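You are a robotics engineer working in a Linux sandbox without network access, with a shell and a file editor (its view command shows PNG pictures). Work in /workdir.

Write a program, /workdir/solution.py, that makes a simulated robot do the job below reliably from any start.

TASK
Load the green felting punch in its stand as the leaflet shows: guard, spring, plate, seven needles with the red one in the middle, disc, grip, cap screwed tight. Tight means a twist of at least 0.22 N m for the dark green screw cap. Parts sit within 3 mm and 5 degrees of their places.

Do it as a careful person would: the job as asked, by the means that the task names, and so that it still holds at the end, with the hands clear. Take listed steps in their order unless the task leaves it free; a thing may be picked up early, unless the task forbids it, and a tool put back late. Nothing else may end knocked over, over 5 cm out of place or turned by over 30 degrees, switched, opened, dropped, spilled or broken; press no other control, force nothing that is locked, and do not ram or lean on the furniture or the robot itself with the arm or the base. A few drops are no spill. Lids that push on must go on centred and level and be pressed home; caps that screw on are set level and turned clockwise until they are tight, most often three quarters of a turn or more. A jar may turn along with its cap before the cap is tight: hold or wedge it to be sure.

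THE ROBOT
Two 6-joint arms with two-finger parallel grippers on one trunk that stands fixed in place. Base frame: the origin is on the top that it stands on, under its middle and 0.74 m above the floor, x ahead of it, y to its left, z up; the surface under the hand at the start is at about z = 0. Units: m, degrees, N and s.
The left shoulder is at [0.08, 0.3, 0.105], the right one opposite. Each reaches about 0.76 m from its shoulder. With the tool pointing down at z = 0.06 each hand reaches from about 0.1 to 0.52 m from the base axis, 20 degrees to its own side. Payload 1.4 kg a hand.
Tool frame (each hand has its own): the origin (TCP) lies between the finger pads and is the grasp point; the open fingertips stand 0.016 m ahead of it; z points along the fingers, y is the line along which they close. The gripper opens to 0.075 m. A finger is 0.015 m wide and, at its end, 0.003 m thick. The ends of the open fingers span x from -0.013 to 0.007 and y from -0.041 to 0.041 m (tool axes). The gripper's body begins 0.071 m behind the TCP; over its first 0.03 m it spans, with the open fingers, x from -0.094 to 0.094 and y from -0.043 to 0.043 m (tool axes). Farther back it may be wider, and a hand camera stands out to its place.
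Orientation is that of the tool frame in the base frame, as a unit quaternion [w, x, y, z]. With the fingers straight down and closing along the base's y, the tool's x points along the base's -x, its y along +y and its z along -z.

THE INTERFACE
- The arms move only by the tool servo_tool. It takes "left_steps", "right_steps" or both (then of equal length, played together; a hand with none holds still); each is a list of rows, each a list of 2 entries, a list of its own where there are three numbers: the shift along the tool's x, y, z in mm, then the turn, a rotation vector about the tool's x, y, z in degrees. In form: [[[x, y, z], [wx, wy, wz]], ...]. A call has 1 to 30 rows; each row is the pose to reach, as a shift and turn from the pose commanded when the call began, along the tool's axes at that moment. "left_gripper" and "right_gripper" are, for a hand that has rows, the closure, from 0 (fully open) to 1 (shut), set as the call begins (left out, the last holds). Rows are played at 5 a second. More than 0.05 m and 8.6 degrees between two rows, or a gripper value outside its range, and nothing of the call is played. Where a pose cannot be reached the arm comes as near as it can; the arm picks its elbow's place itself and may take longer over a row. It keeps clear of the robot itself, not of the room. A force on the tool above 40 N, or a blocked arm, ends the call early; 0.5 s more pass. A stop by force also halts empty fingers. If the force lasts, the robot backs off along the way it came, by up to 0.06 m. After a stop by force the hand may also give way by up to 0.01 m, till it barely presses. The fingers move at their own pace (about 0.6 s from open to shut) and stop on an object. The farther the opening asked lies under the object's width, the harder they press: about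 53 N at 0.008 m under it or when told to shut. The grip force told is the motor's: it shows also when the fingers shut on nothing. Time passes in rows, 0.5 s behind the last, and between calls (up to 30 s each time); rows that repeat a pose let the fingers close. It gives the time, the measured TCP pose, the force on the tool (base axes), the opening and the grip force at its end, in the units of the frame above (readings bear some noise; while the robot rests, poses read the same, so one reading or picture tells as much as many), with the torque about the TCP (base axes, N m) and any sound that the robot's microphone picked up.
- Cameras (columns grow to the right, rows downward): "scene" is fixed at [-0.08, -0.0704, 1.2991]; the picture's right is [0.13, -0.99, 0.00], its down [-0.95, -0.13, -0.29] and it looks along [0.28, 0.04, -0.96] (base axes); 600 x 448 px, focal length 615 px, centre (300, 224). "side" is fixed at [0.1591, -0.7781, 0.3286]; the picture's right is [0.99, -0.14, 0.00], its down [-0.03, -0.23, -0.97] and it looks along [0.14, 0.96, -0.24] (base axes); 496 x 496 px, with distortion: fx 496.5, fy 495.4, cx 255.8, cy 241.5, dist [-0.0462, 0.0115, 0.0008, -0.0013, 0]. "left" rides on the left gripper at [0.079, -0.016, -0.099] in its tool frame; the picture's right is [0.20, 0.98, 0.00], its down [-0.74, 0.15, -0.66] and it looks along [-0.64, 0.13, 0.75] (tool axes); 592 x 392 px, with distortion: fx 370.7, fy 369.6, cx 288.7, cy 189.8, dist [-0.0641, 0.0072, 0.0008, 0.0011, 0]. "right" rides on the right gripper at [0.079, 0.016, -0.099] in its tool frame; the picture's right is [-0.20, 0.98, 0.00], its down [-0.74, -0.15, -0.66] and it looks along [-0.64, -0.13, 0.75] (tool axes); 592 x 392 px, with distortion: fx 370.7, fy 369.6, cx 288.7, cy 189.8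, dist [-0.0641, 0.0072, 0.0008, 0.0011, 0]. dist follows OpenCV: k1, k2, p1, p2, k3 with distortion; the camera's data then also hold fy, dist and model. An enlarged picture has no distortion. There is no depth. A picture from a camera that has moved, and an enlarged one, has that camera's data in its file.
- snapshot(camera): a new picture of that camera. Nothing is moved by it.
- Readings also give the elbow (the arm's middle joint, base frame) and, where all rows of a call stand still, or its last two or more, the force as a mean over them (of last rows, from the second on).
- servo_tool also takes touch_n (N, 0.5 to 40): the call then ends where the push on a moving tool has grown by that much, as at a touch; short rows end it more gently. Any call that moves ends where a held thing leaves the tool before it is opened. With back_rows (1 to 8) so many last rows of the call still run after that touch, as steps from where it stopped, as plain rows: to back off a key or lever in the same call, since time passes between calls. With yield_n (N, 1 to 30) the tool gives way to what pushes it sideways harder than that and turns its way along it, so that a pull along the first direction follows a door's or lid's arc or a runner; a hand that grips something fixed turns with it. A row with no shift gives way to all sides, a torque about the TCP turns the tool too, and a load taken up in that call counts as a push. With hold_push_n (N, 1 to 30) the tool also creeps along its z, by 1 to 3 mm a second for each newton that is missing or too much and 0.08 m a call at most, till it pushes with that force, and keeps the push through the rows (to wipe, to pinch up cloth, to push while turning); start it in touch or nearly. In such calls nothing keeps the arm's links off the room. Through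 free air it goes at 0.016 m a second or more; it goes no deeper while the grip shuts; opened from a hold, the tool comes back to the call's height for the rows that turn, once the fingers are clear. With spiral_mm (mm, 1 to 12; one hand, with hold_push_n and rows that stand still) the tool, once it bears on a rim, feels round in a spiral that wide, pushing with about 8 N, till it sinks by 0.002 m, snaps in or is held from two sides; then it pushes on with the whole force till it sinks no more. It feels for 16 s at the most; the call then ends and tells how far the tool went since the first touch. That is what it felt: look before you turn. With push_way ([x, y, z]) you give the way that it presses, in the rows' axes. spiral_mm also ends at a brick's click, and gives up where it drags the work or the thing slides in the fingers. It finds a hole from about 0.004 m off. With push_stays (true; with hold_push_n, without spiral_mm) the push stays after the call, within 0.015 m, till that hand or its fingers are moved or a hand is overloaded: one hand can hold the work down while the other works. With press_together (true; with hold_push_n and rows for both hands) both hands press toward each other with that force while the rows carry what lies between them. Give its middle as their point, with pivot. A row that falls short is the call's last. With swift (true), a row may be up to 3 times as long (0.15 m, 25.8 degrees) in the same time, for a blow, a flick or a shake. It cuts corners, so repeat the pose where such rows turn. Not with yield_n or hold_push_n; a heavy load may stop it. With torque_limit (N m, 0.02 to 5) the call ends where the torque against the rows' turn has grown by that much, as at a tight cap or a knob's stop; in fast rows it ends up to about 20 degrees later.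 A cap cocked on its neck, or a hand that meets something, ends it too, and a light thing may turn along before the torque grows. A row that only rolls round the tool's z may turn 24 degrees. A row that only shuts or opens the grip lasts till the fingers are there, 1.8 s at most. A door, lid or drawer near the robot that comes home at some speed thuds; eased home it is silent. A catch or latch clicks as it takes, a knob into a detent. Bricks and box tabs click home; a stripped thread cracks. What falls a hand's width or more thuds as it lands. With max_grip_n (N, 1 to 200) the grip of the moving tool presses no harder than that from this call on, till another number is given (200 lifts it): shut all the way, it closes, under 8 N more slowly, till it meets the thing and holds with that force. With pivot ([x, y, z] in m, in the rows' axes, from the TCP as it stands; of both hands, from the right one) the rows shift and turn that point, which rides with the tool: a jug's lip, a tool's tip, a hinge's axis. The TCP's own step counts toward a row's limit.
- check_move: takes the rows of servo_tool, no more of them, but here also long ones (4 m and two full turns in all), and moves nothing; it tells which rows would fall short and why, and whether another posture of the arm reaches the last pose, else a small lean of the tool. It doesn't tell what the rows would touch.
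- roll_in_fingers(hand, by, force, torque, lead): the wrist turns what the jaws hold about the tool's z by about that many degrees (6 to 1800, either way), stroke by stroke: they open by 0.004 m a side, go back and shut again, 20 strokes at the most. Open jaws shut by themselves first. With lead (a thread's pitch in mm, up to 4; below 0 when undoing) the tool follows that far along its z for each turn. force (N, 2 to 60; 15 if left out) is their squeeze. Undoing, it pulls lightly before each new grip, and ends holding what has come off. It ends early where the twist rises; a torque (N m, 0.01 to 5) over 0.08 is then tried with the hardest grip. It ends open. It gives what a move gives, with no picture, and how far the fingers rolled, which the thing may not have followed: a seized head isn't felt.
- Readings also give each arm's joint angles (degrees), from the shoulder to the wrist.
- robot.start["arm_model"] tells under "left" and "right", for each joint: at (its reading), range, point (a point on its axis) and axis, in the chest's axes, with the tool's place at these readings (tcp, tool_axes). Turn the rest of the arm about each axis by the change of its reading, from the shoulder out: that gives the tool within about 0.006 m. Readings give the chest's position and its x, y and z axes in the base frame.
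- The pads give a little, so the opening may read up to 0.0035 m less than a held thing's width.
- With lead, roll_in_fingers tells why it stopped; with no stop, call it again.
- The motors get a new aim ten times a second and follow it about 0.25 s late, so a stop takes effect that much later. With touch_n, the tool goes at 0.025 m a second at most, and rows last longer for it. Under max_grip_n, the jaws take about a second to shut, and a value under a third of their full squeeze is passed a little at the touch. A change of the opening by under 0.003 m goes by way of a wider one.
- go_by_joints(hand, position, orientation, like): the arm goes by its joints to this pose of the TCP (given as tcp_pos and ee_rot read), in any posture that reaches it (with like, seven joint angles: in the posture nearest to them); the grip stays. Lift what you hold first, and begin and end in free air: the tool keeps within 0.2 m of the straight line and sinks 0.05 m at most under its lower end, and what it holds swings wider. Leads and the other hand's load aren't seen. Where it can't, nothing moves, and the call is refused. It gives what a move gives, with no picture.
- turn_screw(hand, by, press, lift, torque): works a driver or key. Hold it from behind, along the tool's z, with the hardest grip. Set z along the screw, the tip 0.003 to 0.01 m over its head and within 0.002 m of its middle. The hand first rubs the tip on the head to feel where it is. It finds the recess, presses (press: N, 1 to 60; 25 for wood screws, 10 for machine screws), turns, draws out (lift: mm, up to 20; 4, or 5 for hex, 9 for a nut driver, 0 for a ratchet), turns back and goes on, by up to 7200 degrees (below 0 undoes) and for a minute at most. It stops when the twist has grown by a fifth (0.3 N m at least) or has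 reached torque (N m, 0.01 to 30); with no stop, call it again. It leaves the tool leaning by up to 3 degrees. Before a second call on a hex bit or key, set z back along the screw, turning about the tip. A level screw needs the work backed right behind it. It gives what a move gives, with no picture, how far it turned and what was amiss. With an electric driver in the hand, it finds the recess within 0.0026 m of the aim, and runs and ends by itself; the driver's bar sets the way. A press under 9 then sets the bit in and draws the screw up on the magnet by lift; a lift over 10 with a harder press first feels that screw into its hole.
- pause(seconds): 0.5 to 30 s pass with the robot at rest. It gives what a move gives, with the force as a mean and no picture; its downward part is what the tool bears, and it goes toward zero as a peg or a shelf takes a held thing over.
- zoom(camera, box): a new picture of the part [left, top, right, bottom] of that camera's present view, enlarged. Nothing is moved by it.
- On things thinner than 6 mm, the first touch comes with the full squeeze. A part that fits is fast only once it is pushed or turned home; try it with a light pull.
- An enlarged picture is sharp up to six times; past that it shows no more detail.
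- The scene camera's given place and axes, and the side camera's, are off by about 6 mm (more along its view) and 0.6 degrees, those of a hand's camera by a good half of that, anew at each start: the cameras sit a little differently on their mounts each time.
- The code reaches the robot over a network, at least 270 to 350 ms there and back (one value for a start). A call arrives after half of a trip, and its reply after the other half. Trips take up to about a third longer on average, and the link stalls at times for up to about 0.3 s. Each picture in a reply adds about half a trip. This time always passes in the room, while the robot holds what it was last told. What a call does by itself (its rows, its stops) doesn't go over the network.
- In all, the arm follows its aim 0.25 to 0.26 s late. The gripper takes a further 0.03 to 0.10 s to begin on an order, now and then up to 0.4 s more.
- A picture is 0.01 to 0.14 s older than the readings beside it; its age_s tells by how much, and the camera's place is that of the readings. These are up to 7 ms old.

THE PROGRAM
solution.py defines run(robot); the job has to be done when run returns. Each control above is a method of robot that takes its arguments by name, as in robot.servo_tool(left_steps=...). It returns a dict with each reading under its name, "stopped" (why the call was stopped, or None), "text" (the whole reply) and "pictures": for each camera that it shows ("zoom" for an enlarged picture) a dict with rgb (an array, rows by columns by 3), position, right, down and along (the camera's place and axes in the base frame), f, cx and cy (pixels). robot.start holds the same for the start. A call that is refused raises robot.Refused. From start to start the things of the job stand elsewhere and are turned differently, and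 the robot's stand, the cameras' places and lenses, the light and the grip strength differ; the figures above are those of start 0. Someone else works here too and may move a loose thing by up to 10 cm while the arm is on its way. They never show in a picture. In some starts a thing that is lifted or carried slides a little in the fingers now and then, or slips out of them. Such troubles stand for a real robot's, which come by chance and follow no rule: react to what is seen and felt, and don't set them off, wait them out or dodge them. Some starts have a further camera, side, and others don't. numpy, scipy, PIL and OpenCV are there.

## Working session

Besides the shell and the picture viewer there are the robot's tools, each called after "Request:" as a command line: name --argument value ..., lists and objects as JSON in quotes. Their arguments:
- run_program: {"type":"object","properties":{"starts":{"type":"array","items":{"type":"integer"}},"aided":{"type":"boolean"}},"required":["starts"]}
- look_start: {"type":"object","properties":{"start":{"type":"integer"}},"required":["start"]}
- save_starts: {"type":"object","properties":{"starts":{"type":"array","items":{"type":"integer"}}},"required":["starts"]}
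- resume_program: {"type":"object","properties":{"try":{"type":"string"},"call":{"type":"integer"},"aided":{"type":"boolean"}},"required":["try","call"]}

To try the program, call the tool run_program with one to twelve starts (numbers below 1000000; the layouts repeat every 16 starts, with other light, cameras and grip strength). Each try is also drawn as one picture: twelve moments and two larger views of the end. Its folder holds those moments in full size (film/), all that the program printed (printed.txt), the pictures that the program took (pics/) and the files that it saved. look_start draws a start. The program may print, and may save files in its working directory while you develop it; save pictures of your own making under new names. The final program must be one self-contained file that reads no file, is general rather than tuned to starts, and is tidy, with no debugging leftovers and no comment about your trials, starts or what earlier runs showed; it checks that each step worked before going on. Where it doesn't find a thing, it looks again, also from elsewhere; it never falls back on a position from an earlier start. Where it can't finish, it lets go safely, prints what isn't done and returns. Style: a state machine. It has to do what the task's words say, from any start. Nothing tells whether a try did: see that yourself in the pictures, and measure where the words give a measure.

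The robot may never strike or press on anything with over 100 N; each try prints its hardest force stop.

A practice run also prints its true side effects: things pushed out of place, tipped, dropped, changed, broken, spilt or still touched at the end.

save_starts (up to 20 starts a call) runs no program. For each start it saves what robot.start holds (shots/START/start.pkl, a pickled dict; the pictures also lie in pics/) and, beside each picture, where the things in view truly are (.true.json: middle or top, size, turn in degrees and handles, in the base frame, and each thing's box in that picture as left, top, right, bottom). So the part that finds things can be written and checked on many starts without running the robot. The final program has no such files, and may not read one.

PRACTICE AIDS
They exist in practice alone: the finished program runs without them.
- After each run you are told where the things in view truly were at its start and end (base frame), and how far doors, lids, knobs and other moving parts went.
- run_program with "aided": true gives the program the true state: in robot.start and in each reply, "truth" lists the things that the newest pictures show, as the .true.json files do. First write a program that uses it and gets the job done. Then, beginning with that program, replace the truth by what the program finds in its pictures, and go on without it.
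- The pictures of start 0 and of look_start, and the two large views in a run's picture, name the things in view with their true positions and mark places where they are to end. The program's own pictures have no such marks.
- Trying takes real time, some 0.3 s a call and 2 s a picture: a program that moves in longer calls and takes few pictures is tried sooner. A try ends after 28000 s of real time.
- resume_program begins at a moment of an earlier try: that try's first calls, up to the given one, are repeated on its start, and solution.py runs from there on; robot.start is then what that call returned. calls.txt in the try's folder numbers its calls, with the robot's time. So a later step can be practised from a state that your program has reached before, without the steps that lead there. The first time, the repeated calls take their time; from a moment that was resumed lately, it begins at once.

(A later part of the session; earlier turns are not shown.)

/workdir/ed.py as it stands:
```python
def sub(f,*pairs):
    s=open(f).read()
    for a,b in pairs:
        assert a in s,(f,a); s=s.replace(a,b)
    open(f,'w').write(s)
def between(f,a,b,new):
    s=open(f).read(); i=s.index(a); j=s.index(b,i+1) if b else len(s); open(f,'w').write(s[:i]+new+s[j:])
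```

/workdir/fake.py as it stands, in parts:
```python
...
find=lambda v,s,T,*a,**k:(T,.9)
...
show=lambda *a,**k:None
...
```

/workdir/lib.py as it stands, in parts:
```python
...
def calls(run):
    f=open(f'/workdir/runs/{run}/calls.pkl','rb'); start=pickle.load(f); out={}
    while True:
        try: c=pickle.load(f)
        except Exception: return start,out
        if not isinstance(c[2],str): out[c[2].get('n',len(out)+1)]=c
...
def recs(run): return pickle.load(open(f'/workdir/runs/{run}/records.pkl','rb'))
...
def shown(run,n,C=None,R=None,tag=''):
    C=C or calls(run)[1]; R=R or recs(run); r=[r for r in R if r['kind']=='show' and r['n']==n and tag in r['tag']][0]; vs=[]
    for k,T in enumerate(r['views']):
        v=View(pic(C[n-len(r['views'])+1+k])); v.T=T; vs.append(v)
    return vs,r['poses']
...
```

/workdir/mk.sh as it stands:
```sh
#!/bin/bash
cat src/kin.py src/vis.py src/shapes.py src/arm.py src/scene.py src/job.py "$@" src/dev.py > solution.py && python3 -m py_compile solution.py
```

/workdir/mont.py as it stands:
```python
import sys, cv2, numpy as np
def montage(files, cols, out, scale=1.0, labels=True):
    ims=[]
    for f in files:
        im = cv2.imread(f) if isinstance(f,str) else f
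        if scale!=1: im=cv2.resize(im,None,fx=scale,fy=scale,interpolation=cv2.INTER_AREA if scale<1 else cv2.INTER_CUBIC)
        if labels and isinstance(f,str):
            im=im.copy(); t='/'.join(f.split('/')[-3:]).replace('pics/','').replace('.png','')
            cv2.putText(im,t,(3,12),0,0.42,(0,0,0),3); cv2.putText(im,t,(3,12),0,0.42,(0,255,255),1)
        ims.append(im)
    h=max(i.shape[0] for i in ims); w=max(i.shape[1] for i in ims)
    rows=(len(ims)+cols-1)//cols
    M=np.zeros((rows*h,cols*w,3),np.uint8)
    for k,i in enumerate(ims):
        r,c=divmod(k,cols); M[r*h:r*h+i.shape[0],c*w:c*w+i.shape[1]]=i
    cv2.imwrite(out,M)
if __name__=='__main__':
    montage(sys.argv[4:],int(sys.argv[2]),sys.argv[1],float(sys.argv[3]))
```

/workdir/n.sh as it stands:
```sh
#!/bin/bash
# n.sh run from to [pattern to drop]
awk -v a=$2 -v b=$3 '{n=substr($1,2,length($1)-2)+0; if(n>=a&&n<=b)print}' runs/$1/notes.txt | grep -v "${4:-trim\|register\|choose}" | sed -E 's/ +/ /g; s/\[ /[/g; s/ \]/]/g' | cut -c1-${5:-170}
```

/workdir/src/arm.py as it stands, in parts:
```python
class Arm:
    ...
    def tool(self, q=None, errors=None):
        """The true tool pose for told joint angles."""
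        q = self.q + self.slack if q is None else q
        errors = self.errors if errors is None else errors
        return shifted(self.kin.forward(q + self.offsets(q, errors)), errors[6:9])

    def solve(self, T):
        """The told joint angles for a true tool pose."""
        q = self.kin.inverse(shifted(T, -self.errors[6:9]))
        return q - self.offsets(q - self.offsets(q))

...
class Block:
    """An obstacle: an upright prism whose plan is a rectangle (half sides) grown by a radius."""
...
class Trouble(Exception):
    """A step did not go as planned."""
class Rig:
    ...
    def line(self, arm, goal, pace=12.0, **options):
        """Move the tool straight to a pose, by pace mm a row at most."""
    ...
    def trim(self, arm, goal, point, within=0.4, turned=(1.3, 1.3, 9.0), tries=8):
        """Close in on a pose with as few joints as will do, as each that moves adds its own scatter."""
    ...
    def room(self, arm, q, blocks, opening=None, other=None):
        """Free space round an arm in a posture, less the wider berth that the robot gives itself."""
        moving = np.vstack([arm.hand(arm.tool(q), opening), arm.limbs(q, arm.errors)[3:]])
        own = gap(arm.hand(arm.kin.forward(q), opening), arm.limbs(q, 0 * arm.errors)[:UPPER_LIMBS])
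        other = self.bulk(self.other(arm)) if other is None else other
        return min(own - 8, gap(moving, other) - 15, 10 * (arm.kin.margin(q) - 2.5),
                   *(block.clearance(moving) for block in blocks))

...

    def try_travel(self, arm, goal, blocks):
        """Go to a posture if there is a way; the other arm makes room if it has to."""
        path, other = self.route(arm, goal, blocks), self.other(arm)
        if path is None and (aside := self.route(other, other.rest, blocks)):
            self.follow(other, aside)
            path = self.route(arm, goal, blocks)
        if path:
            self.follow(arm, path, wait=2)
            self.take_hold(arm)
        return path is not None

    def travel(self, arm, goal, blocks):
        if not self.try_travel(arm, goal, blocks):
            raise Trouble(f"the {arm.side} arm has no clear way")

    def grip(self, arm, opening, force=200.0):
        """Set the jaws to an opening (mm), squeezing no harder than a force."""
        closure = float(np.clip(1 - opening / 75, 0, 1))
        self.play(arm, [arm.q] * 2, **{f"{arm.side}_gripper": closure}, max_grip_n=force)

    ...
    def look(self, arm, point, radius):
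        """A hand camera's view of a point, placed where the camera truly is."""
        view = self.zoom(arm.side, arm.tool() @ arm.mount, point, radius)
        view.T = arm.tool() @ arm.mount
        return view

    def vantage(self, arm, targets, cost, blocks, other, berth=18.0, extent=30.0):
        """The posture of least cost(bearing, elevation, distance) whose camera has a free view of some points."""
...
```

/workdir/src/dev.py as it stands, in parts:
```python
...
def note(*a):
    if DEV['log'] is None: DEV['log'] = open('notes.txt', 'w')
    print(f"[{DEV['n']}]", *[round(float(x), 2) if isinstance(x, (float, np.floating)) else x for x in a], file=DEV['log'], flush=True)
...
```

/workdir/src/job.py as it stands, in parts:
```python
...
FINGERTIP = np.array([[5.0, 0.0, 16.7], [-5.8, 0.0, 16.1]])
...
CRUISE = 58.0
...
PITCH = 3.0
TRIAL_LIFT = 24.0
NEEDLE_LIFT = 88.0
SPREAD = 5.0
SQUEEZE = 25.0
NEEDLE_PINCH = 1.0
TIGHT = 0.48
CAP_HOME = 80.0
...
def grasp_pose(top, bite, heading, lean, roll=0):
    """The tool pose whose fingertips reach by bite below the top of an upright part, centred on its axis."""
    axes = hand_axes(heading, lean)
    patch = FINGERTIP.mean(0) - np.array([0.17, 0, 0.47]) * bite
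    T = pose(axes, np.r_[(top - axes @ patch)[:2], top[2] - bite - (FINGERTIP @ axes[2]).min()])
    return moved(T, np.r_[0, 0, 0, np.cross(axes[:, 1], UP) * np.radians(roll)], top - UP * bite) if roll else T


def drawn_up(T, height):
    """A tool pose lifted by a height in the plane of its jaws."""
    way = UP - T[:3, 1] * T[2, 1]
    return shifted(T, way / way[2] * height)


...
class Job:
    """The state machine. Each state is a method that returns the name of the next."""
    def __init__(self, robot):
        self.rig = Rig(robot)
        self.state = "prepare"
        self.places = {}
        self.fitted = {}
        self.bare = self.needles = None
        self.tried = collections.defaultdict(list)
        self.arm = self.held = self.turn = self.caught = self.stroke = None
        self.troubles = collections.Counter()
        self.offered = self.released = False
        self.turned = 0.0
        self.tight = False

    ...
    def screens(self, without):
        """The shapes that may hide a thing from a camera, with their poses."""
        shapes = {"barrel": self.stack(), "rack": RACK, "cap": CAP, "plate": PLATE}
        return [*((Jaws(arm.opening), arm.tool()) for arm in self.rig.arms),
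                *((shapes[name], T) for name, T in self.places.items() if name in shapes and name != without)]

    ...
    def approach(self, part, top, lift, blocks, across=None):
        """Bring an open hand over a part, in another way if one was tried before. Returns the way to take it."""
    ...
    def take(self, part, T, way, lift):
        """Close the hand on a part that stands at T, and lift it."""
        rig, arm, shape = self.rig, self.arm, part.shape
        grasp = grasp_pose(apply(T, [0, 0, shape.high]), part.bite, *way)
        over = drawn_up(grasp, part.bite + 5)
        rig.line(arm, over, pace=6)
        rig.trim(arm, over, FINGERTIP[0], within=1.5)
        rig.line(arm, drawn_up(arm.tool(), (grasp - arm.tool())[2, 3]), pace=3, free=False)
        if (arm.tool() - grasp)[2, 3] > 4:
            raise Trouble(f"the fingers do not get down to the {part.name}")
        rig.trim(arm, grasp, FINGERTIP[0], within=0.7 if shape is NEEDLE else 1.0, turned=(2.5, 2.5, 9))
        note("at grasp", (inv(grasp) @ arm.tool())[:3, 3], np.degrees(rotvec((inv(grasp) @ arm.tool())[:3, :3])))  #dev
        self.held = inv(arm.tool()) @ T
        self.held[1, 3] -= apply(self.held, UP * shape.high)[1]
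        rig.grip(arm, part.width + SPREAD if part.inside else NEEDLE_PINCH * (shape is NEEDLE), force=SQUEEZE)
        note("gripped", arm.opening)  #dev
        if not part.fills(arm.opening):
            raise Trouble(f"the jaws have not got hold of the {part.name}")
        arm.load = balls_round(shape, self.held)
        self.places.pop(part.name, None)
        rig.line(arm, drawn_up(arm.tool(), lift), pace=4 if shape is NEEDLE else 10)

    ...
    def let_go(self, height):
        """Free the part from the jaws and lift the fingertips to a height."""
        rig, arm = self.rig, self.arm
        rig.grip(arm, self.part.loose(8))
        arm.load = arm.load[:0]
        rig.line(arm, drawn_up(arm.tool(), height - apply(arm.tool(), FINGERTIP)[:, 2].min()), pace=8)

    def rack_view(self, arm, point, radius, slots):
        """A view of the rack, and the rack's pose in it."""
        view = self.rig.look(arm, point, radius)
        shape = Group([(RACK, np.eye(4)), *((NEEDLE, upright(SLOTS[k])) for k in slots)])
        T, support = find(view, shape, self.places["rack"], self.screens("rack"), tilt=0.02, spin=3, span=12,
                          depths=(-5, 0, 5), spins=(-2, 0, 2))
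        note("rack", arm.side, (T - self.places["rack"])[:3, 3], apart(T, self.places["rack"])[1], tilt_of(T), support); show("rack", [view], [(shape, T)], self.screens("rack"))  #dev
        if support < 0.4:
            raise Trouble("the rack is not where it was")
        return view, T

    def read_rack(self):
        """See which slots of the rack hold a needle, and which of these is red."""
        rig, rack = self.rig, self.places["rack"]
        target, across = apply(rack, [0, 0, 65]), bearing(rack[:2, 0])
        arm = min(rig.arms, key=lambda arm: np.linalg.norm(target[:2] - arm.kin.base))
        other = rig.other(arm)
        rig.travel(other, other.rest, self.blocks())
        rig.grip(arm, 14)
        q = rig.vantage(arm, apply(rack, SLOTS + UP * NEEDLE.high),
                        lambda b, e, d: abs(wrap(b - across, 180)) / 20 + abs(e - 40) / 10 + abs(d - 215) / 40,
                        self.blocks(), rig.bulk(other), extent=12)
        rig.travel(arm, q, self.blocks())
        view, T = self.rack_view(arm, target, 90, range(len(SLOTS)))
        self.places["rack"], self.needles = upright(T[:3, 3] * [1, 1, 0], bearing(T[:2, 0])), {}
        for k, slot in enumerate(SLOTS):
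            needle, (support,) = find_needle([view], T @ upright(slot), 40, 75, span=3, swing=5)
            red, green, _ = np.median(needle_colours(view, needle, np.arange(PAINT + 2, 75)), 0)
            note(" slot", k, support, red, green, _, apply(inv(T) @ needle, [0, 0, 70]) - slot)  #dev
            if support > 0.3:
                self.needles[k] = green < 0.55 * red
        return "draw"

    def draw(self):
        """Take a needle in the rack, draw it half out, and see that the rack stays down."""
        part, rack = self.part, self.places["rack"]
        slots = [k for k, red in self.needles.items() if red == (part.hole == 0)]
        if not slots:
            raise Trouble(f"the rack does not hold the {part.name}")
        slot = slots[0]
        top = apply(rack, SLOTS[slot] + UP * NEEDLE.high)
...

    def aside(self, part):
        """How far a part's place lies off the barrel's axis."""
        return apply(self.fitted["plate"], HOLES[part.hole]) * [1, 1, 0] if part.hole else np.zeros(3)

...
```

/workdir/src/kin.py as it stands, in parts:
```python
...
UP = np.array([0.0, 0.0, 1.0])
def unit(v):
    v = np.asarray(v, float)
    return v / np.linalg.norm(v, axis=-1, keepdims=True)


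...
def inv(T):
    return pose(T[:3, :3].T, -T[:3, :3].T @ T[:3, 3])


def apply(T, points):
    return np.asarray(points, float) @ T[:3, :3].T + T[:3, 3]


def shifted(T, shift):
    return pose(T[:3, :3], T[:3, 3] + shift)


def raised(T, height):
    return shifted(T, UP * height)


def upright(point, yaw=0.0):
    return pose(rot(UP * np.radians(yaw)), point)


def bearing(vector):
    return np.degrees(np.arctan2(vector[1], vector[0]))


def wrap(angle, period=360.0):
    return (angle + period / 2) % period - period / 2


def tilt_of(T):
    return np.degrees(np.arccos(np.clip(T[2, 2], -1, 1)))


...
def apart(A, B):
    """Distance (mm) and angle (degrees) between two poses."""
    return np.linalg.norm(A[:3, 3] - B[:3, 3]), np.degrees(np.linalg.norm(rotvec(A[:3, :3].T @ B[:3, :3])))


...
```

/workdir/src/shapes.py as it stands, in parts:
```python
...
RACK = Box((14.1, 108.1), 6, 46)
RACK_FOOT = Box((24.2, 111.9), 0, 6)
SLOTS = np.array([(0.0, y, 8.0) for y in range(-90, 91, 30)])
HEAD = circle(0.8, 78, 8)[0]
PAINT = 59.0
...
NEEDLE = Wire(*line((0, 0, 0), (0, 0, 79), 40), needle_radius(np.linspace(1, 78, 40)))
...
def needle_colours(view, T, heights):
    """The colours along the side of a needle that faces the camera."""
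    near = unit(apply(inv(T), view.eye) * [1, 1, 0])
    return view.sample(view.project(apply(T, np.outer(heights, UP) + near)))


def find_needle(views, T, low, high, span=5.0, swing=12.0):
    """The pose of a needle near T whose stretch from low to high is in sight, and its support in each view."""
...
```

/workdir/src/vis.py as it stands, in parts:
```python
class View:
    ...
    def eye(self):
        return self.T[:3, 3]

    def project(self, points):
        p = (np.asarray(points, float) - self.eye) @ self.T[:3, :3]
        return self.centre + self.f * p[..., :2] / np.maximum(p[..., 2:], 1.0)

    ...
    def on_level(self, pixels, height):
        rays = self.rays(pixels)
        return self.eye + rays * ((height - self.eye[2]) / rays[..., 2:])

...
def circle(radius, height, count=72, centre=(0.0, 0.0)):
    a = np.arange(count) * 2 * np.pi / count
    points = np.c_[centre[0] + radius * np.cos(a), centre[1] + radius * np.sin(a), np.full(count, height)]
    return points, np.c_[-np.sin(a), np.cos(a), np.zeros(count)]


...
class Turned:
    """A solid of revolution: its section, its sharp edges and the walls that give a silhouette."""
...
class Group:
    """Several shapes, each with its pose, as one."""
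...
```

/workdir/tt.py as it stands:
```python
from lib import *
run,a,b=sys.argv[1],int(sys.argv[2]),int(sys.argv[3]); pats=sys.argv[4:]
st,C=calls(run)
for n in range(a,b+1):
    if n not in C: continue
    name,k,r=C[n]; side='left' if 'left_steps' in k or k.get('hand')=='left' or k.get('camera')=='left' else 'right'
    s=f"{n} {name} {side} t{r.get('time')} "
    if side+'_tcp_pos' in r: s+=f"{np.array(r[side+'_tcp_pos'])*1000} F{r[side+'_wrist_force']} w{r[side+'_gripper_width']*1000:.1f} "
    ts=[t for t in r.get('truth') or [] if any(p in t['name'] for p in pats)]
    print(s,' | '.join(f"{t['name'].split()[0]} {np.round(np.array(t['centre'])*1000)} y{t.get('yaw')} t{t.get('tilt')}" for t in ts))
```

```bash
cd /workdir && cat > t.py <<'E'
from ed import *
f='src/job.py'
sub(f,('NEEDLE_PINCH = 1.0\n','PRESS_DEPTH = 16.0\n'),
 ('rig.grip(arm, part.width + SPREAD if part.inside else NEEDLE_PINCH * (shape is NEEDLE), force=SQUEEZE)','rig.grip(arm, part.width + SPREAD if part.inside else 0, force=SQUEEZE)'),
 ('TRIAL_LIFT = 24.0','TRIAL_LIFT = 16.0'),
 ('self.arm = self.held = self.turn = self.caught = self.stroke = None','self.rack_levels = collections.defaultdict(list)\n        self.arm = self.held = self.turn = self.caught = self.slot = self.stroke = None'))
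between(f,'    def rack_view(','    def aside(','''    def rack_view(self, arm, point, radius, slots):
        """A view of a point of the rack, and the rack's pose in it."""
        view = self.rig.look(arm, apply(self.places["rack"], point), radius)
        shape = Group([(RACK, np.eye(4)), *((NEEDLE if k in slots else EMPTY_SLOT, upright(slot)) for k, slot in enumerate(SLOTS))])
        T, support = find(view, shape, self.places["rack"], self.screens("rack"), tilt=0.02, spin=3, span=12,
                          depths=(-5, 0, 5), spins=(-2, 0, 2))
        note("rack", arm.side, (T - self.places["rack"])[:3, 3], apart(T, self.places["rack"])[1], tilt_of(T), support); show("rack", [view], [(shape, T)], self.screens("rack"))  #dev
        if support < 0.4:
            raise Trouble("the rack is not where it was")
        return view, T

    def standing_rack(self, arm, point, radius, slots):
        """The same for a rack that stands: one view tells its distance poorly, so all of an arm's views set its level."""
        view, T = self.rack_view(arm, point, radius, slots)
        self.rack_levels[arm.side].append(T[2, 3])
        seen, level = apply(T, point), np.clip(np.median(self.rack_levels[arm.side]), -4.5, 4.5)
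        return view, shifted(T, view.on_level(view.project(seen), point[2] + level) - seen)

    def read_rack(self):
        """See which slots of the rack hold a needle, and which of these is red."""
        rig, rack = self.rig, self.places["rack"]
        across = bearing(rack[:2, 0]) + (0, 20, -20)[self.troubles[len(self.fitted)] % 3]
        arm = min(rig.arms, key=lambda arm: np.linalg.norm(rack[:2, 3] - arm.kin.base))
        other = rig.other(arm)
        rig.travel(other, other.rest, self.blocks())
        rig.grip(arm, 14)
        q = rig.vantage(arm, apply(rack, SLOTS + UP * NEEDLE.high),
                        lambda b, e, d: abs(wrap(b - across, 180)) / 20 + abs(e - 40) / 10 + abs(d - 215) / 40,
                        self.blocks(), rig.bulk(other), extent=12)
        rig.travel(arm, q, self.blocks())
        view, T = self.standing_rack(arm, UP * 65, 90, range(len(SLOTS)))
        self.places["rack"], self.needles = upright(T[:3, 3] * [1, 1, 0], bearing(T[:2, 0])), {}
        for k, slot in enumerate(SLOTS):
            needle, (support,) = find_needle([view], T @ upright(slot), 40, 75, span=3, swing=5)
            red, green, _ = np.median(needle_colours(view, needle, np.arange(PAINT + 2, 75)), 0)
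            note(" slot", k, support, red, green, _, apply(inv(T) @ needle, [0, 0, 70]) - slot)  #dev
            if support > 0.3:
                self.needles[k] = green < 0.55 * red
        return "draw"

    def draw(self):
        """Take a needle in the rack, draw it a little way out, and see that the rack stays down."""
        part, rack = self.part, self.places["rack"]
        slots = [k for k, red in self.needles.items() if red == (part.hole == 0)]
        if not slots:
            raise Trouble(f"the rack does not hold the {part.name}")
        self.slot = slot = SLOTS[slots[0]]
        hole = np.r_[slot[:2], RACK.high]
        way = self.approach(part, apply(rack, slot + UP * NEEDLE.high), NEEDLE_LIFT, self.blocks("rack"), bearing(rack[:2, 0]))
        arm = self.arm
        view, rack = self.standing_rack(arm, hole, 55, self.needles)
        T, (support,) = find_needle([view], rack @ upright(slot), 40, 75, span=3, swing=5)
        note("needle", slots[0], apply(inv(rack) @ T, [0, 0, 70]) - slot, tilt_of(T), support); show("see needle", [view], [(NEEDLE, T)], [(RACK, rack)])  #dev
        if support < 0.3:
            raise Trouble(f"the {part.name} is not in its slot")
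        del self.needles[slots[0]]
        self.take(part, upright(apply(T, [0, 0, 45]) - UP * 45), way, TRIAL_LIFT)
        with contextlib.suppress(Trouble):
            view, after = self.rack_view(arm, hole, 55, self.needles)
            was, now = apply(rack, hole), apply(after, hole)
            note("after lift", now - was, np.linalg.norm(np.cross(now - was, unit(was - view.eye))), arm.opening, arm.force)  #dev
            if np.linalg.norm(np.cross(now - was, unit(was - view.eye))) < 3:
                return "draw_out"
        self.rig.line(arm, drawn_up(arm.tool(), (T - arm.tool() @ self.held)[2, 3]), pace=3, free=False)
        return "hold_rack"

    def draw_out(self):
        """Lift a needle that slides freely in its slot clear of the rack."""
        self.rig.line(self.arm, raised(self.arm.tool(), NEEDLE_LIFT - TRIAL_LIFT), pace=6)
        return "carry"

    def plan_press(self):
        """Where on the rack, and in which ways, the other hand can hold it down beside the held needle; best first."""
        rig, arm, rack, options = self.rig, self.arm, self.places["rack"], []
        other = rig.other(arm)
        bulk = np.vstack([rig.bulk(arm, arm.solve(raised(arm.tool(), lift))) for lift in np.linspace(0, NEEDLE_LIFT, 3)])
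        blocks = [*self.blocks("rack"), *(Block(rack @ upright(SLOTS[k]), (0, 0), 2, NEEDLE.high) for k in self.needles)]
        for along, swerve, lean in itertools.product(np.linspace(-102, 102, 15), range(-60, 61, 10), range(0, 46, 9)):
            point, ends = np.array([0, along, RACK.high]), RACK_FOOT.half[1] * np.array([-1, 1])
            lever = max((self.slot[1] - ends) / (along - ends))
            way = bearing(apply(rack, point)[:2] - other.kin.base) + swerve, lean
            postures = [other.solve(grasp_pose(apply(rack, point), -height, *way)) for height in (12, 60)]
            if lever < 4 and (room := min(rig.room(other, q, blocks, 0, bulk) for q in postures)) > 4:
                options.append((lever - min(room, 12) / 6 + abs(lean - 20) / 40, point, way))
        note("press plan", len(options), min(options, key=lambda option: option[0], default=None))  #dev
        return [option[1:] for option in sorted(options, key=lambda option: option[0])]

    def hold_rack(self):
        """Draw a needle that sticks in its slot while the other hand's fingertips hold the rack down."""
        rig, arm, other = self.rig, self.arm, self.rig.other(self.arm)
        try:
            rig.grip(other, 0)
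            for point, way in self.plan_press()[:12:3]:
                hover = other.solve(grasp_pose(apply(self.places["rack"], point), -60, *way))
                if rig.try_travel(other, hover, self.blocks(), alone=True):
                    break
            else:
                raise Trouble("no hand can hold the rack down")
            press = grasp_pose(apply(self.standing_rack(other, point, 70, self.needles)[1], point), 0, *way)
            rig.trim(other, raised(press, 55), FINGERTIP[0], within=1.5)
            rig.line(other, raised(press, -PRESS_DEPTH), pace=4, free=False)
            note("pressed", (other.tool() - press)[:3, 3], other.force)  #dev
        except Trouble:
            self.let_go(CRUISE + RACK.high)
            raise
        clear = raised(arm.tool(), NEEDLE_LIFT)
        stopped = rig.line(arm, clear, pace=3, free=False)
        note("pulled", (arm.tool() - clear)[:3, 3], arm.force, (other.tool() - press)[:3, 3], other.force)  #dev
        stuck = stopped or (clear - arm.tool())[2, 3] > 12
        if stuck:
            rig.line(arm, raised(clear, -NEEDLE_LIFT), pace=4, free=False)
            self.let_go(CRUISE + RACK.high)
        rig.line(other, raised(press, 60), pace=6, free=False)
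        if stuck:
            raise Trouble(f"the {self.part.name} sticks in the rack")
        return "carry"

''')
sub('src/shapes.py',('HEAD = circle','EMPTY_SLOT = Turned([(0, 30), (1, 30), (1, 37), (0, 37)], [circle(1.05, 38, 24)], [((1, 30), (1, 37), 1)])\nHEAD = circle'))
sub('src/arm.py',('''    def try_travel(self, arm, goal, blocks):
        """Go to a posture if there is a way; the other arm makes room if it has to."""''','''    def try_travel(self, arm, goal, blocks, alone=False):
        """Go to a posture if there is a way; the other arm makes room if it has to, unless this one is to move alone."""'''),
 ('if path is None and (aside :=','if path is None and not alone and (aside :='))
E
python3 t.py && cat > exp/alljam.py <<'E'

def _do(self):
    self.rig.line(self.arm, raised(self.arm.tool(), -TRIAL_LIFT)); return 'hold_rack'
Job.draw_out=_do
E
./mk.sh exp/alljam.py && cat > fk.sh <<'E'
#!/bin/bash
for s in "$@"; do python3 fake.py $s | cut -c1-50 | tail -1; grep "press plan\|TROUBLE" /tmp/fake$s/notes.txt | sed -E 's/np.float64//g; s/array//; s/([0-9]\.[0-9])[0-9]+/\1/g; s/ +/ /g; s/^\[[0-9]+\] //; s/press plan //' | tr '\n' ';'; echo; done
E
chmod +x fk.sh; (./fk.sh 0 1 2 3 4 5 6 7 > /tmp/a.txt 2>&1 &  ./fk.sh 8 9 10 11 12 13 14 15 > /tmp/b.txt 2>&1; wait); cat /tmp/a.txt /tmp/b.txt
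```

```text
0 1244 1807 52 guard 1.58 L(-40,20,0) spring 0.14 
0 None;TROUBLE hold_rack no hand can hold the rack down;0 None;TROUBLE hold_rack no hand can hold the rack down;0 None;TROUBLE hold_rack no hand can hold the rack down;0 None;TROUBLE hold_rack no hand can hold the rack down;0 None;TROUBLE hold_rack no hand can hold the rack down;2 ((3.2), ([ 0. , 72.8, 46. ]), ((-32.9), 45));0 None;TROUBLE hold_rack no hand can hold the rack down;7 ((1.6), ([ 0. , 14.5, 46. ]), ((-23.1), 45));0 None;TROUBLE hold_rack no hand can hold the rack down;7 ((1.6), ([ 0. , 14.5, 46. ]), ((-23.1), 45));0 None;TROUBLE hold_rack no hand can hold the rack down;7 ((1.6), ([ 0. , 14.5, 46. ]), ((-23.1), 45));0 None;TROUBLE hold_rack no hand can hold the rack down;7 ((1.6), ([ 0. , 14.5, 46. ]), ((-23.1), 45));0 None;TROUBLE hold_rack no hand can hold the rack down;7 ((1.6), ([ 0. , 14.5, 46. ]), ((-23.1), 45));0 None;TROUBLE hold_rack no hand can hold the rack down;7 ((1.6), ([ 0. , 14.5, 46. ]), ((-23.1), 45));
1 339 430 16 guard 1.06 R(30,20,0) spring 0.04 L(-
0 None;TROUBLE hold_rack no hand can hold the rack down;0 None;TROUBLE hold_rack no hand can hold the rack down;0 None;TROUBLE hold_rack no hand can hold the rack down;0 None;TROUBLE hold_rack no hand can hold the rack down;0 None;TROUBLE hold_rack no hand can hold the rack down;0 None;TROUBLE hold_rack no hand can hold the rack down;
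2 1148 1702 46 guard 0.91 L(-60,20,0) spring 0.13 
0 None;TROUBLE hold_rack no hand can hold the rack down;0 None;TROUBLE hold_rack no hand can hold the rack down;0 None;TROUBLE hold_rack no hand can hold the rack down;2 ((3.1), ([ 0. , 72.8, 46. ]), ((-12.9), 45));9 ((1.7), ([ 0. , 14.5, 46. ]), ((-11.7), 45));0 None;TROUBLE hold_rack no hand can hold the rack down;9 ((1.7), ([ 0. , 14.5, 46. ]), ((-11.7), 45));0 None;TROUBLE hold_rack no hand can hold the rack down;9 ((1.7), ([ 0. , 14.5, 46. ]), ((-11.7), 45));0 None;TROUBLE hold_rack no hand can hold the rack down;8 ((1.7), ([ 0. , 14.5, 46. ]), ((-11.7), 45));0 None;TROUBLE hold_rack no hand can hold the rack down;8 ((1.7), ([ 0. , 14.5, 46. ]), ((-11.7), 45));0 None;TROUBLE hold_rack no hand can hold the rack down;8 ((1.7), ([ 0. , 14.5, 46. ]), ((-11.7), 45));
3 335 426 18 guard 0.95 L(-10,20,0) spring 0.15 L(
0 None;TROUBLE hold_rack no hand can hold the rack down;0 None;TROUBLE hold_rack no hand can hold the rack down;0 None;TROUBLE hold_rack no hand can hold the rack down;0 None;TROUBLE hold_rack no hand can hold the rack down;0 None;TROUBLE hold_rack no hand can hold the rack down;0 None;TROUBLE hold_rack no hand can hold the rack down;
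4 961 1473 31 guard 1.13 L(-10,25,0) spring 0.13 R
2 ((3.1), ([ 0. , 72.8, 46. ]), ((3.4), 45));8 ((1.6), ([ 0. , 14.5, 46. ]), ((9.1), 45));2 ((2.0), ([ 0. , 43.7, 46. ]), ((1.1), 45));0 None;TROUBLE hold_rack no hand can hold the rack down;3 ((2.5), ([ 0. , 43.7, 46. ]), ((1.1), 36));2 ((2.0), ([ 0. , 43.7, 46. ]), ((1.1), 45));0 None;TROUBLE hold_rack no hand can hold the rack down;3 ((2.5), ([ 0. , 43.7, 46. ]), ((1.1), 36));2 ((2.0), ([ 0. , 43.7, 46. ]), ((1.1), 45));
5 1006 1513 35 guard 1.39 R(30,20,0) spring 0.02 L
0 None;TROUBLE hold_rack no hand can hold the rack down;0 None;TROUBLE hold_rack no hand can hold the rack down;2 ((3.3), ([ 0. , 72.8, 46. ]), ((-26.5), 45));9 ((1.8), ([ 0. , 14.5, 46. ]), ((-14.6), 45));2 ((2.0), ([ 0. , 43.7, 46. ]), ((-20.8), 45));0 None;TROUBLE hold_rack no hand can hold the rack down;9 ((1.8), ([ 0. , 14.5, 46. ]), ((-14.6), 45));2 ((2.0), ([ 0. , 43.7, 46. ]), ((-20.8), 45));0 None;TROUBLE hold_rack no hand can hold the rack down;9 ((1.8), ([ 0. , 14.5, 46. ]), ((-14.6), 45));2 ((2.0), ([ 0. , 43.7, 46. ]), ((-20.8), 45));
6 338 432 17 guard 0.09 L(-70,20,0) spring 0.21 L(
0 None;TROUBLE hold_rack no hand can hold the rack down;0 None;TROUBLE hold_rack no hand can hold the rack down;0 None;TROUBLE hold_rack no hand can hold the rack down;0 None;TROUBLE hold_rack no hand can hold the rack down;0 None;TROUBLE hold_rack no hand can hold the rack down;0 None;TROUBLE hold_rack no hand can hold the rack down;
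7 339 438 18 guard 0.17 R(30,20,0) spring 0.09 L(-
0 None;TROUBLE hold_rack no hand can hold the rack down;0 None;TROUBLE hold_rack no hand can hold the rack down;0 None;TROUBLE hold_rack no hand can hold the rack down;0 None;TROUBLE hold_rack no hand can hold the rack down;0 None;TROUBLE hold_rack no hand can hold the rack down;0 None;TROUBLE hold_rack no hand can hold the rack down;
8 339 437 17 guard 0.35 R(50,20,0) spring 0.07 L(-
0 None;TROUBLE hold_rack no hand can hold the rack down;0 None;TROUBLE hold_rack no hand can hold the rack down;0 None;TROUBLE hold_rack no hand can hold the rack down;0 None;TROUBLE hold_rack no hand can hold the rack down;0 None;TROUBLE hold_rack no hand can hold the rack down;0 None;TROUBLE hold_rack no hand can hold the rack down;
9 335 429 17 guard 0.16 L(-20,20,0) spring 0.68 L(
0 None;TROUBLE hold_rack no hand can hold the rack down;0 None;TROUBLE hold_rack no hand can hold the rack down;0 None;TROUBLE hold_rack no hand can hold the rack down;0 None;TROUBLE hold_rack no hand can hold the rack down;0 None;TROUBLE hold_rack no hand can hold the rack down;0 None;TROUBLE hold_rack no hand can hold the rack down;
10 944 1464 34 guard 0.61 L(-90,20,0) spring 0.16 
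2 ((3.1), ([ 0. , 72.8, 46. ]), ((-22.5), 45));9 ((1.7), ([ 0. , 14.5, 46. ]), ((-18.8), 45));1 ((2.1), ([ 0. , 43.7, 46. ]), ((-25.8), 45));0 None;TROUBLE hold_rack no hand can hold the rack down;7 ((1.7), ([ 0. , 14.5, 46. ]), ((-18.8), 45));2 ((2.1), ([ 0. , 43.7, 46. ]), ((-25.8), 45));0 None;TROUBLE hold_rack no hand can hold the rack down;7 ((1.7), ([ 0. , 14.5, 46. ]), ((-18.8), 45));2 ((2.1), ([ 0. , 43.7, 46. ]), ((-25.8), 45));
11 1146 1700 45 guard 0.03 R(80,20,0) spring 0.06 
0 None;TROUBLE hold_rack no hand can hold the rack down;0 None;TROUBLE hold_rack no hand can hold the rack down;0 None;TROUBLE hold_rack no hand can hold the rack down;2 ((3.1), ([ 0. , 72.8, 46. ]), ((-12.6), 45));10 ((1.7), ([ 0. , 14.5, 46. ]), ((-10.9), 45));0 None;TROUBLE hold_rack no hand can hold the rack down;10 ((1.7), ([ 0. , 14.5, 46. ]), ((-10.9), 45));0 None;TROUBLE hold_rack no hand can hold the rack down;10 ((1.7), ([ 0. , 14.5, 46. ]), ((-10.9), 45));0 None;TROUBLE hold_rack no hand can hold the rack down;10 ((1.7), ([ 0. , 14.5, 46. ]), ((-10.9), 45));0 None;TROUBLE hold_rack no hand can hold the rack down;10 ((1.7), ([ 0. , 14.5, 46. ]), ((-10.9), 45));0 None;TROUBLE hold_rack no hand can hold the rack down;10 ((1.7), ([ 0. , 14.5, 46. ]), ((-10.9), 45));
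12 335 426 18 guard 0.16 L(-70,20,0) spring 0.03 L
0 None;TROUBLE hold_rack no hand can hold the rack down;0 None;TROUBLE hold_rack no hand can hold the rack down;0 None;TROUBLE hold_rack no hand can hold the rack down;0 None;TROUBLE hold_rack no hand can hold the rack down;0 None;TROUBLE hold_rack no hand can hold the rack down;0 None;TROUBLE hold_rack no hand can hold the rack down;
13 1213 1813 50 guard 0.6 L(-10,20,0) spring 0.42 
0 None;TROUBLE hold_rack no hand can hold the rack down;0 None;TROUBLE hold_rack no hand can hold the rack down;0 None;TROUBLE hold_rack no hand can hold the rack down;0 None;TROUBLE hold_rack no hand can hold the rack down;3 ((3.1), ([ 0. , 72.8, 46. ]), ((-25.0), 45));0 None;TROUBLE hold_rack no hand can hold the rack down;8 ((1.7), ([ 0. , 14.5, 46. ]), ((-14.2), 45));0 None;TROUBLE hold_rack no hand can hold the rack down;8 ((1.7), ([ 0. , 14.5, 46. ]), ((-14.2), 45));0 None;TROUBLE hold_rack no hand can hold the rack down;8 ((1.7), ([ 0. , 14.5, 46. ]), ((-14.2), 45));0 None;TROUBLE hold_rack no hand can hold the rack down;8 ((1.7), ([ 0. , 14.5, 46. ]), ((-14.2), 45));0 None;TROUBLE hold_rack no hand can hold the rack down;8 ((1.7), ([ 0. , 14.5, 46. ]), ((-14.2), 45));0 None;TROUBLE hold_rack no hand can hold the rack down;8 ((1.7), ([ 0. , 14.5, 46. ]), ((-14.2), 45));
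14 336 427 18 guard 1.18 R(30,20,0) spring 0.15 L(
0 None;TROUBLE hold_rack no hand can hold the rack down;0 None;TROUBLE hold_rack no hand can hold the rack down;0 None;TROUBLE hold_rack no hand can hold the rack down;0 None;TROUBLE hold_rack no hand can hold the rack down;0 None;TROUBLE hold_rack no hand can hold the rack down;0 None;TROUBLE hold_rack no hand can hold the rack down;
15 967 1465 33 guard 0.0 L(-40,20,0) spring 0.1 L(
0 None;TROUBLE hold_rack no hand can hold the rack down;2 ((3.1), ([ 0. , 72.8, 46. ]), ((-6.8), 45));8 ((1.6), ([ 0. , 14.5, 46. ]), ((-3.6), 45));2 ((2.1), ([ 0. , 43.7, 46. ]), ((-0.4), 45));0 None;TROUBLE hold_rack no hand can hold the rack down;8 ((1.6), ([ 0. , 14.5, 46. ]), ((-3.6), 45));2 ((2.1), ([ 0. , 43.7, 46. ]), ((-0.4), 45));0 None;TROUBLE hold_rack no hand can hold the rack down;8 ((1.6), ([ 0. , 14.5, 46. ]), ((-3.6), 45));2 ((2.1), ([ 0. , 43.7, 46. ]), ((-0.4), 45));
```

```bash
cd /workdir && grep -h "JAM" runs/018_*/notes.txt runs/019_*/notes.txt | sed -E 's/ +/ /g' | cut -c1-200; grep -l JAM runs/018_*/notes.txt runs/019_*/notes.txt; grep -h "DRAW" runs/019_start35/notes.txt | sed -E 's/ +/ /g' | tail -5| cut -c1-200; ls runs/019_start35/dbg | grep -n "lifted\|see_needle" | head -12; ls runs/017_start50/dbg | tail -3; ls runs/017_start44/dbg | tail -3; ./n.sh 017_start50 215 240 zzz; python3 tt.py 017_start50 215 226 rack yellow | cut -c1-260
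```

```text
[92] DRAW 1.2 0 0 1.5 JAM [0. 0. 0. 0. 0.] [ 2. 0. 3. -4. 2.] dev [-2.5 2.1 5.9] 2 (0.9, 54.0) -5.3
[103] DRAW 1.2 0 1 1.5 JAM [0. 0. 0. 0. 0.] [ 2. -1. 5. -4. 2.] dev [-2.1 1.5 7.4] 2 (0.9, 54.1) -5.1
[114] DRAW 1.2 0 2 1.5 JAM [0. 0. 0. 0. 0.] [-1. -2. 5. -4. 3.] dev [-2.1 1.6 8.5] 2 (0.9, 54.0) -5.8
[125] DRAW 1.2 0 3 1.5 JAM [0. 0. 0. 0. 0.] [-3. -1. 5. -2. 2.] dev [-2.7 1.5 7.9] 2 (0.9, 54.0) -5.9
runs/019_start35/notes.txt
[142] DRAW 1.2 1 0 -1.5 free [0. 0. 0. 0. 0.] [0. 0. 0. 0. 0.] dev [ 0.7 -0.7 13. ] 1 (0.9, 53.9) -4.6
[159] DRAW 1.2 2 0 1 free [0. 0. 0. 0. 0.] [0. 0. 0. 0. 0.] dev [ 0.3 -0.5 11.2] 1 (1.2, 28.2) -4.0
[175] DRAW 1.2 3 0 -1 free [0. 0. 0. 0. 0.] [0. 0. 0. 0. 0.] dev [ 0.4 -0. 12.4] 1 (0.9, 43.9) -4.1
[191] DRAW 1.2 4 0 2 free [0. 2. 0. 0. 0.] [0. 2. 0. 0. 0.] dev [-0. 0. 12.5] 1 (0.9, 54.3) -3.6
[207] DRAW 1.2 5 0 -2 free [0. 0. 0. 0. 0.] [0. 0. 0. 0. 0.] dev [ 0. -0. 10.3] 2 (0.9, 54.5) -4.0
17:0092_lifted.jpg
19:0103_lifted.jpg
21:0114_lifted.jpg
23:0125_lifted.jpg
25:0142_lifted.jpg
27:0159_lifted.jpg
29:0175_lifted.jpg
31:0191_lifted.jpg
33:0207_lifted.jpg
0215_rack.jpg
0215_see_needle.jpg
0220_rack.jpg
0347_rack.jpg
0347_see_needle.jpg
0353_rack.jpg
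[215] rack right [-1.31 -4.4 -1.28] 0.44 0.01 0.77
[215] needle 0 [-0. 0. 70.5] 0.01 0.78
[217] at grasp [0.16 0.42 0.4] [-0.23 0.34 -0.04]
[218] gripped 1.2
[220] rack right [1.35 0.5 5.45] 1.05 0.0 0.28
[223] TROUBLE draw the rack has come up with the needle
[223] STATE recover needle 1 t 324.4
[223] real 438.81 cpu 29.21
215 zoom right tNone  yellow [347.  57.  47.] y9.0 t1 | yellow [352.  28.  47.] y9.0 t1 | yellow [338. 117.  47.] y9.0 t1 | beech [336. 116.  23.] y-81.0 t0
216 servo_tool right t310.1 [342.9  31.6 113.3] F[4.7, 6.7, 2.8] w14.4  yellow [347.  57.  47.] y9.0 t1 | yellow [352.  28.  47.] y9.0 t1 | yellow [338. 117.  47.] y9.0 t1 | beech [336. 116.  23.] y-81.0 t0
217 servo_tool right t312.7 [342.3  32.3  96.3] F[-1.1, -0.7, 2.6] w14.4  yellow [347.  57.  47.] y9.0 t1 | yellow [352.  28.  47.] y9.0 t1 | yellow [338. 117.  47.] y9.0 t1 | beech [336. 116.  23.] y-81.0 t0
218 servo_tool right t313.9 [342.3  32.6  96.2] F[-0.6, 0.3, -0.4] w1.2  yellow [346.  56.  48.] y9.0 t1 | yellow [351.  28.  48.] y41.0 t4 | yellow [337. 116.  48.] y9.0 t1 | beech [335. 115.  23.] y-81.0 t0
219 servo_tool right t316.8 [338.6  27.6 112.3] F[-4.6, -6.6, -5.4] w1.2  yellow [338.  49.  63.] y18.0 t4 | yellow [347.  21.  65.] y40.0 t3 | yellow [320. 106.  61.] y18.0 t4 | beech [317. 103.  37.] y-72.0 t3
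220 zoom right tNone  yellow [337.  48.  63.] y19.0 t4 | yellow [347.  21.  65.] y40.0 t3 | yellow [317. 105.  61.] y19.0 t4 | beech [315. 103.  37.] y-71.0 t3
221 servo_tool right t320.7 [337.3  25.   95.4] F[2.6, 3.6, 10.3] w0.9  yellow [332.  46.  48.] y25.0 t3 | yellow [345.  20.  49.] y41.0 t2 | yellow [307. 100.  48.] y25.0 t3 | beech [304.  98.  24.] y-65.0 t2
222 servo_tool right t322.0 [337.3  25.3  91. ] F[0.1, -0.9, -0.3] w9.9  yellow [331.  44.  48.] y26.0 t1 | yellow [344.  20.  48.] y57.0 t4 | yellow [306.  99.  48.] y26.0 t1 | beech [305.  98.  23.] y-65.0 t0
223 servo_tool right t324.4 [337.2  26.9 125.4] F[-5.3, -7.2, -3.6] w9.9  yellow [331.  44.  48.] y26.0 t1 | yellow [343.  20.  48.] y113.0 t4 | yellow [306.  99.  48.] y26.0 t1 | beech [305.  98.  23.] y-65.0 t0
```

```bash
cd /workdir && python3 mont.py v/m.png 3 1.0 runs/019_start35/dbg/008*_see_needle.jpg runs/019_start35/dbg/0092_lifted.jpg runs/019_start35/dbg/009[6-9]_rack.jpg runs/019_start35/dbg/0103_lifted.jpg runs/017_start50/dbg/0220_rack.jpg runs/017_start44/dbg/0353_rack.jpg 2>&1 | tail -1 || true; ls runs/019_start35/dbg | sed -n 14,22p;  python3 tt.py 019_start35 86 97 rack yellow | cut -c1-200 | sed -E 's/ +/ /g';python3 tt.py 017_start44 349 356 rack yellow | cut -c1-220| sed -E 's/ +/ /g'
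```

```text
AttributeError: 'NoneType' object has no attribute 'copy'
0066_cal.jpg
0077_rack.jpg
0083_rack.jpg
0092_lifted.jpg
0097_rack.jpg
0103_lifted.jpg
0108_rack.jpg
0114_lifted.jpg
0119_rack.jpg
86 servo_tool left t121.8 [329.3 39.7 94. ] F[1.9, -1.7, 1.0] w13.6 yellow [334. 70. 47.] y-2.0 t1 | yellow [333. 40. 47.] y-2.0 t1 | yellow [338. 220. 47.] y-2.0 t1 | yellow [337. 190. 47.] 
87 servo_tool left t123.1 [329.5 40.1 101.5] F[-1.0, 0.4, 1.9] w13.6 yellow [334. 70. 47.] y-2.0 t1 | yellow [333. 40. 47.] y-2.0 t1 | yellow [338. 220. 47.] y-2.0 t1 | yellow [337. 190. 47.] 
88 servo_tool left t124.4 [329.9 39.8 97. ] F[-1.7, 1.8, 0.3] w13.6 yellow [334. 70. 47.] y-2.0 t1 | yellow [333. 40. 47.] y-2.0 t1 | yellow [338. 220. 47.] y-2.0 t1 | yellow [337. 190. 47.] 
89 servo_tool left t125.8 [329.5 39.4 97.3] F[0.5, -0.8, 1.1] w0.9 yellow [334. 70. 47.] y-2.0 t1 | yellow [334. 40. 48.] y-43.0 t0 | yellow [338. 220. 47.] y-2.0 t1 | yellow [337. 190. 47.] 
90 servo_tool left t127.1 [329.5 39.4 97.3] F[0.6, -0.2, 0.3] w0.9 yellow [334. 70. 47.] y-2.0 t1 | yellow [334. 40. 48.] y-42.0 t0 | yellow [338. 220. 47.] y-2.0 t1 | yellow [337. 190. 47.] 
91 servo_tool left t129.3 [327.1 41.6 103.3] F[-0.8, 0.6, -5.3] w0.9 yellow [331. 71. 52.] y-5.0 t3 | yellow [329. 41. 53.] y-42.0 t2 | yellow [344. 220. 49.] y-5.0 t3 | yellow [341. 191. 50.]
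92 zoom left tNone yellow [332. 71. 52.] y-6.0 t3 | yellow [329. 41. 53.] y-42.0 t2 | yellow [347. 220. 49.] y-6.0 t3 | yellow [344. 190. 50.] y-6.0 t3 | yellow [338. 131. 51.] y-6.0 t3 | beec
93 servo_tool left t131.8 [326.7 42.7 97.5] F[1.7, -1.8, 7.7] w0.9 yellow [333. 73. 48.] y-9.0 t2 | yellow [329. 43. 48.] y-42.0 t1 | yellow [356. 221. 48.] y-9.0 t2 | yellow [351. 191. 48.] 
94 servo_tool left t133.1 [326.2 42.2 95.3] F[-0.8, 0.8, -0.8] w9.6 yellow [331. 73. 48.] y-9.0 t1 | yellow [329. 43. 48.] y-41.0 t0 | yellow [356. 221. 48.] y-9.0 t1 | yellow [350. 191. 48.]
95 servo_tool left t135.6 [326. 42.8 130.4] F[0.3, -0.3, -3.7] w9.6 yellow [331. 73. 48.] y-9.0 t1 | yellow [329. 43. 48.] y-41.0 t0 | yellow [356. 221. 48.] y-9.0 t1 | yellow [350. 191. 48.]
96 servo_tool left t136.8 [326. 43. 130.] F[0.3, -0.4, -0.3] w13.6 yellow [331. 73. 48.] y-9.0 t1 | yellow [329. 43. 48.] y-41.0 t0 | yellow [356. 221. 48.] y-9.0 t1 | yellow [350. 191. 48.] y
97 zoom left tNone yellow [331. 73. 48.] y-9.0 t1 | yellow [329. 43. 48.] y-41.0 t0 | yellow [356. 221. 48.] y-9.0 t1 | yellow [350. 191. 48.] y-9.0 t1 | yellow [341. 132. 48.] y-9.0 t1 | beec
349 servo_tool left t491.0 [324.5 178.5 92.5] F[-0.8, -0.1, 3.7] w13.8 yellow [331. 238. 47.] y-1.0 t1 | yellow [331. 208. 47.] y-1.0 t1 | yellow [330. 178. 47.] y-1.0 t1 | yellow [265. -72. 62.] y-61.0 t2 | beech 
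350 servo_tool left t492.3 [323.7 178.9 91.8] F[-1.2, -0.2, -1.1] w13.8 yellow [331. 238. 47.] y-1.0 t1 | yellow [331. 208. 47.] y-1.0 t1 | yellow [330. 178. 47.] y-1.0 t1 | yellow [265. -72. 62.] y-61.0 t2 | beech
351 servo_tool left t493.5 [323.7 178.8 91.8] F[-1.3, 1.5, -1.0] w1.0 yellow [331. 237. 48.] y-1.0 t1 | yellow [330. 207. 48.] y-1.0 t1 | yellow [331. 177. 48.] y-19.0 t1 | yellow [265. -72. 62.] y-61.0 t2 | beech 
352 servo_tool left t496.4 [317.4 181.5 109.4] F[0.8, 0.7, -6.0] w1.0 yellow [322. 240. 66.] y1.0 t4 | yellow [322. 210. 65.] y1.0 t4 | yellow [323. 181. 64.] y-20.0 t2 | yellow [265. -72. 62.] y-61.0 t2 | beech [32
353 zoom left tNone yellow [321. 240. 66.] y1.0 t4 | yellow [322. 210. 65.] y1.0 t4 | yellow [323. 181. 64.] y-20.0 t2 | yellow [265. -72. 62.] y-61.0 t2 | beech [320. 151. 39.] y-89.0 t2
354 servo_tool left t500.4 [315.8 182.3 92.3] F[0.5, -1.1, 10.7] w1.0 yellow [321. 239. 48.] y0.0 t3 | yellow [321. 209. 48.] y0.0 t3 | yellow [322. 180. 48.] y-22.0 t1 | yellow [265. -72. 62.] y-61.0 t2 | beech [3
355 servo_tool left t501.6 [314.9 182.6 87.4] F[-1.1, -0.1, -3.2] w10.0 yellow [320. 239. 47.] y0.0 t2 | yellow [320. 210. 47.] y1.0 t2 | yellow [322. 181. 48.] y-5.0 t0 | yellow [265. -72. 62.] y-61.0 t2 | beech [
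356 servo_tool left t504.1 [316.5 181.7 123.5] F[0.1, 0.4, -3.0] w10.0 yellow [320. 239. 47.] y0.0 t2 | yellow [320. 210. 47.] y1.0 t2 | yellow [321. 182. 48.] y59.0 t0 | yellow [265. -72. 62.] y-61.0 t2 | beech [31
```

```bash
cd /workdir && cat > t.py <<'E'
from lib import *
ims=[]
for run,ns,k in [('019_start35',(83,97,108,119),0),('017_start50',(215,220),0),('017_start44',(347,353),4)]:
    st,C=calls(run); R=recs(run)
    for n in ns:
        vs,P=shown(run,n,C,R,'rack'); v=vs[0]
        u=v.project(apply(P[0],SLOTS[k]+UP*(45+12*(n in(220,353))))); 
        im=cv2.getRectSubPix(v.rgb[:,:,::-1].copy(),(90,130),tuple(map(float,u)))[::-1,::-1]
        ims.append(cv2.resize(im,None,fx=3.4,fy=3.4,interpolation=cv2.INTER_CUBIC))
cv2.imwrite('v/m.png',np.vstack([np.hstack(ims[:4]),np.hstack(ims[4:])]))
E
python3 t.py
```

```text
(no output)
```

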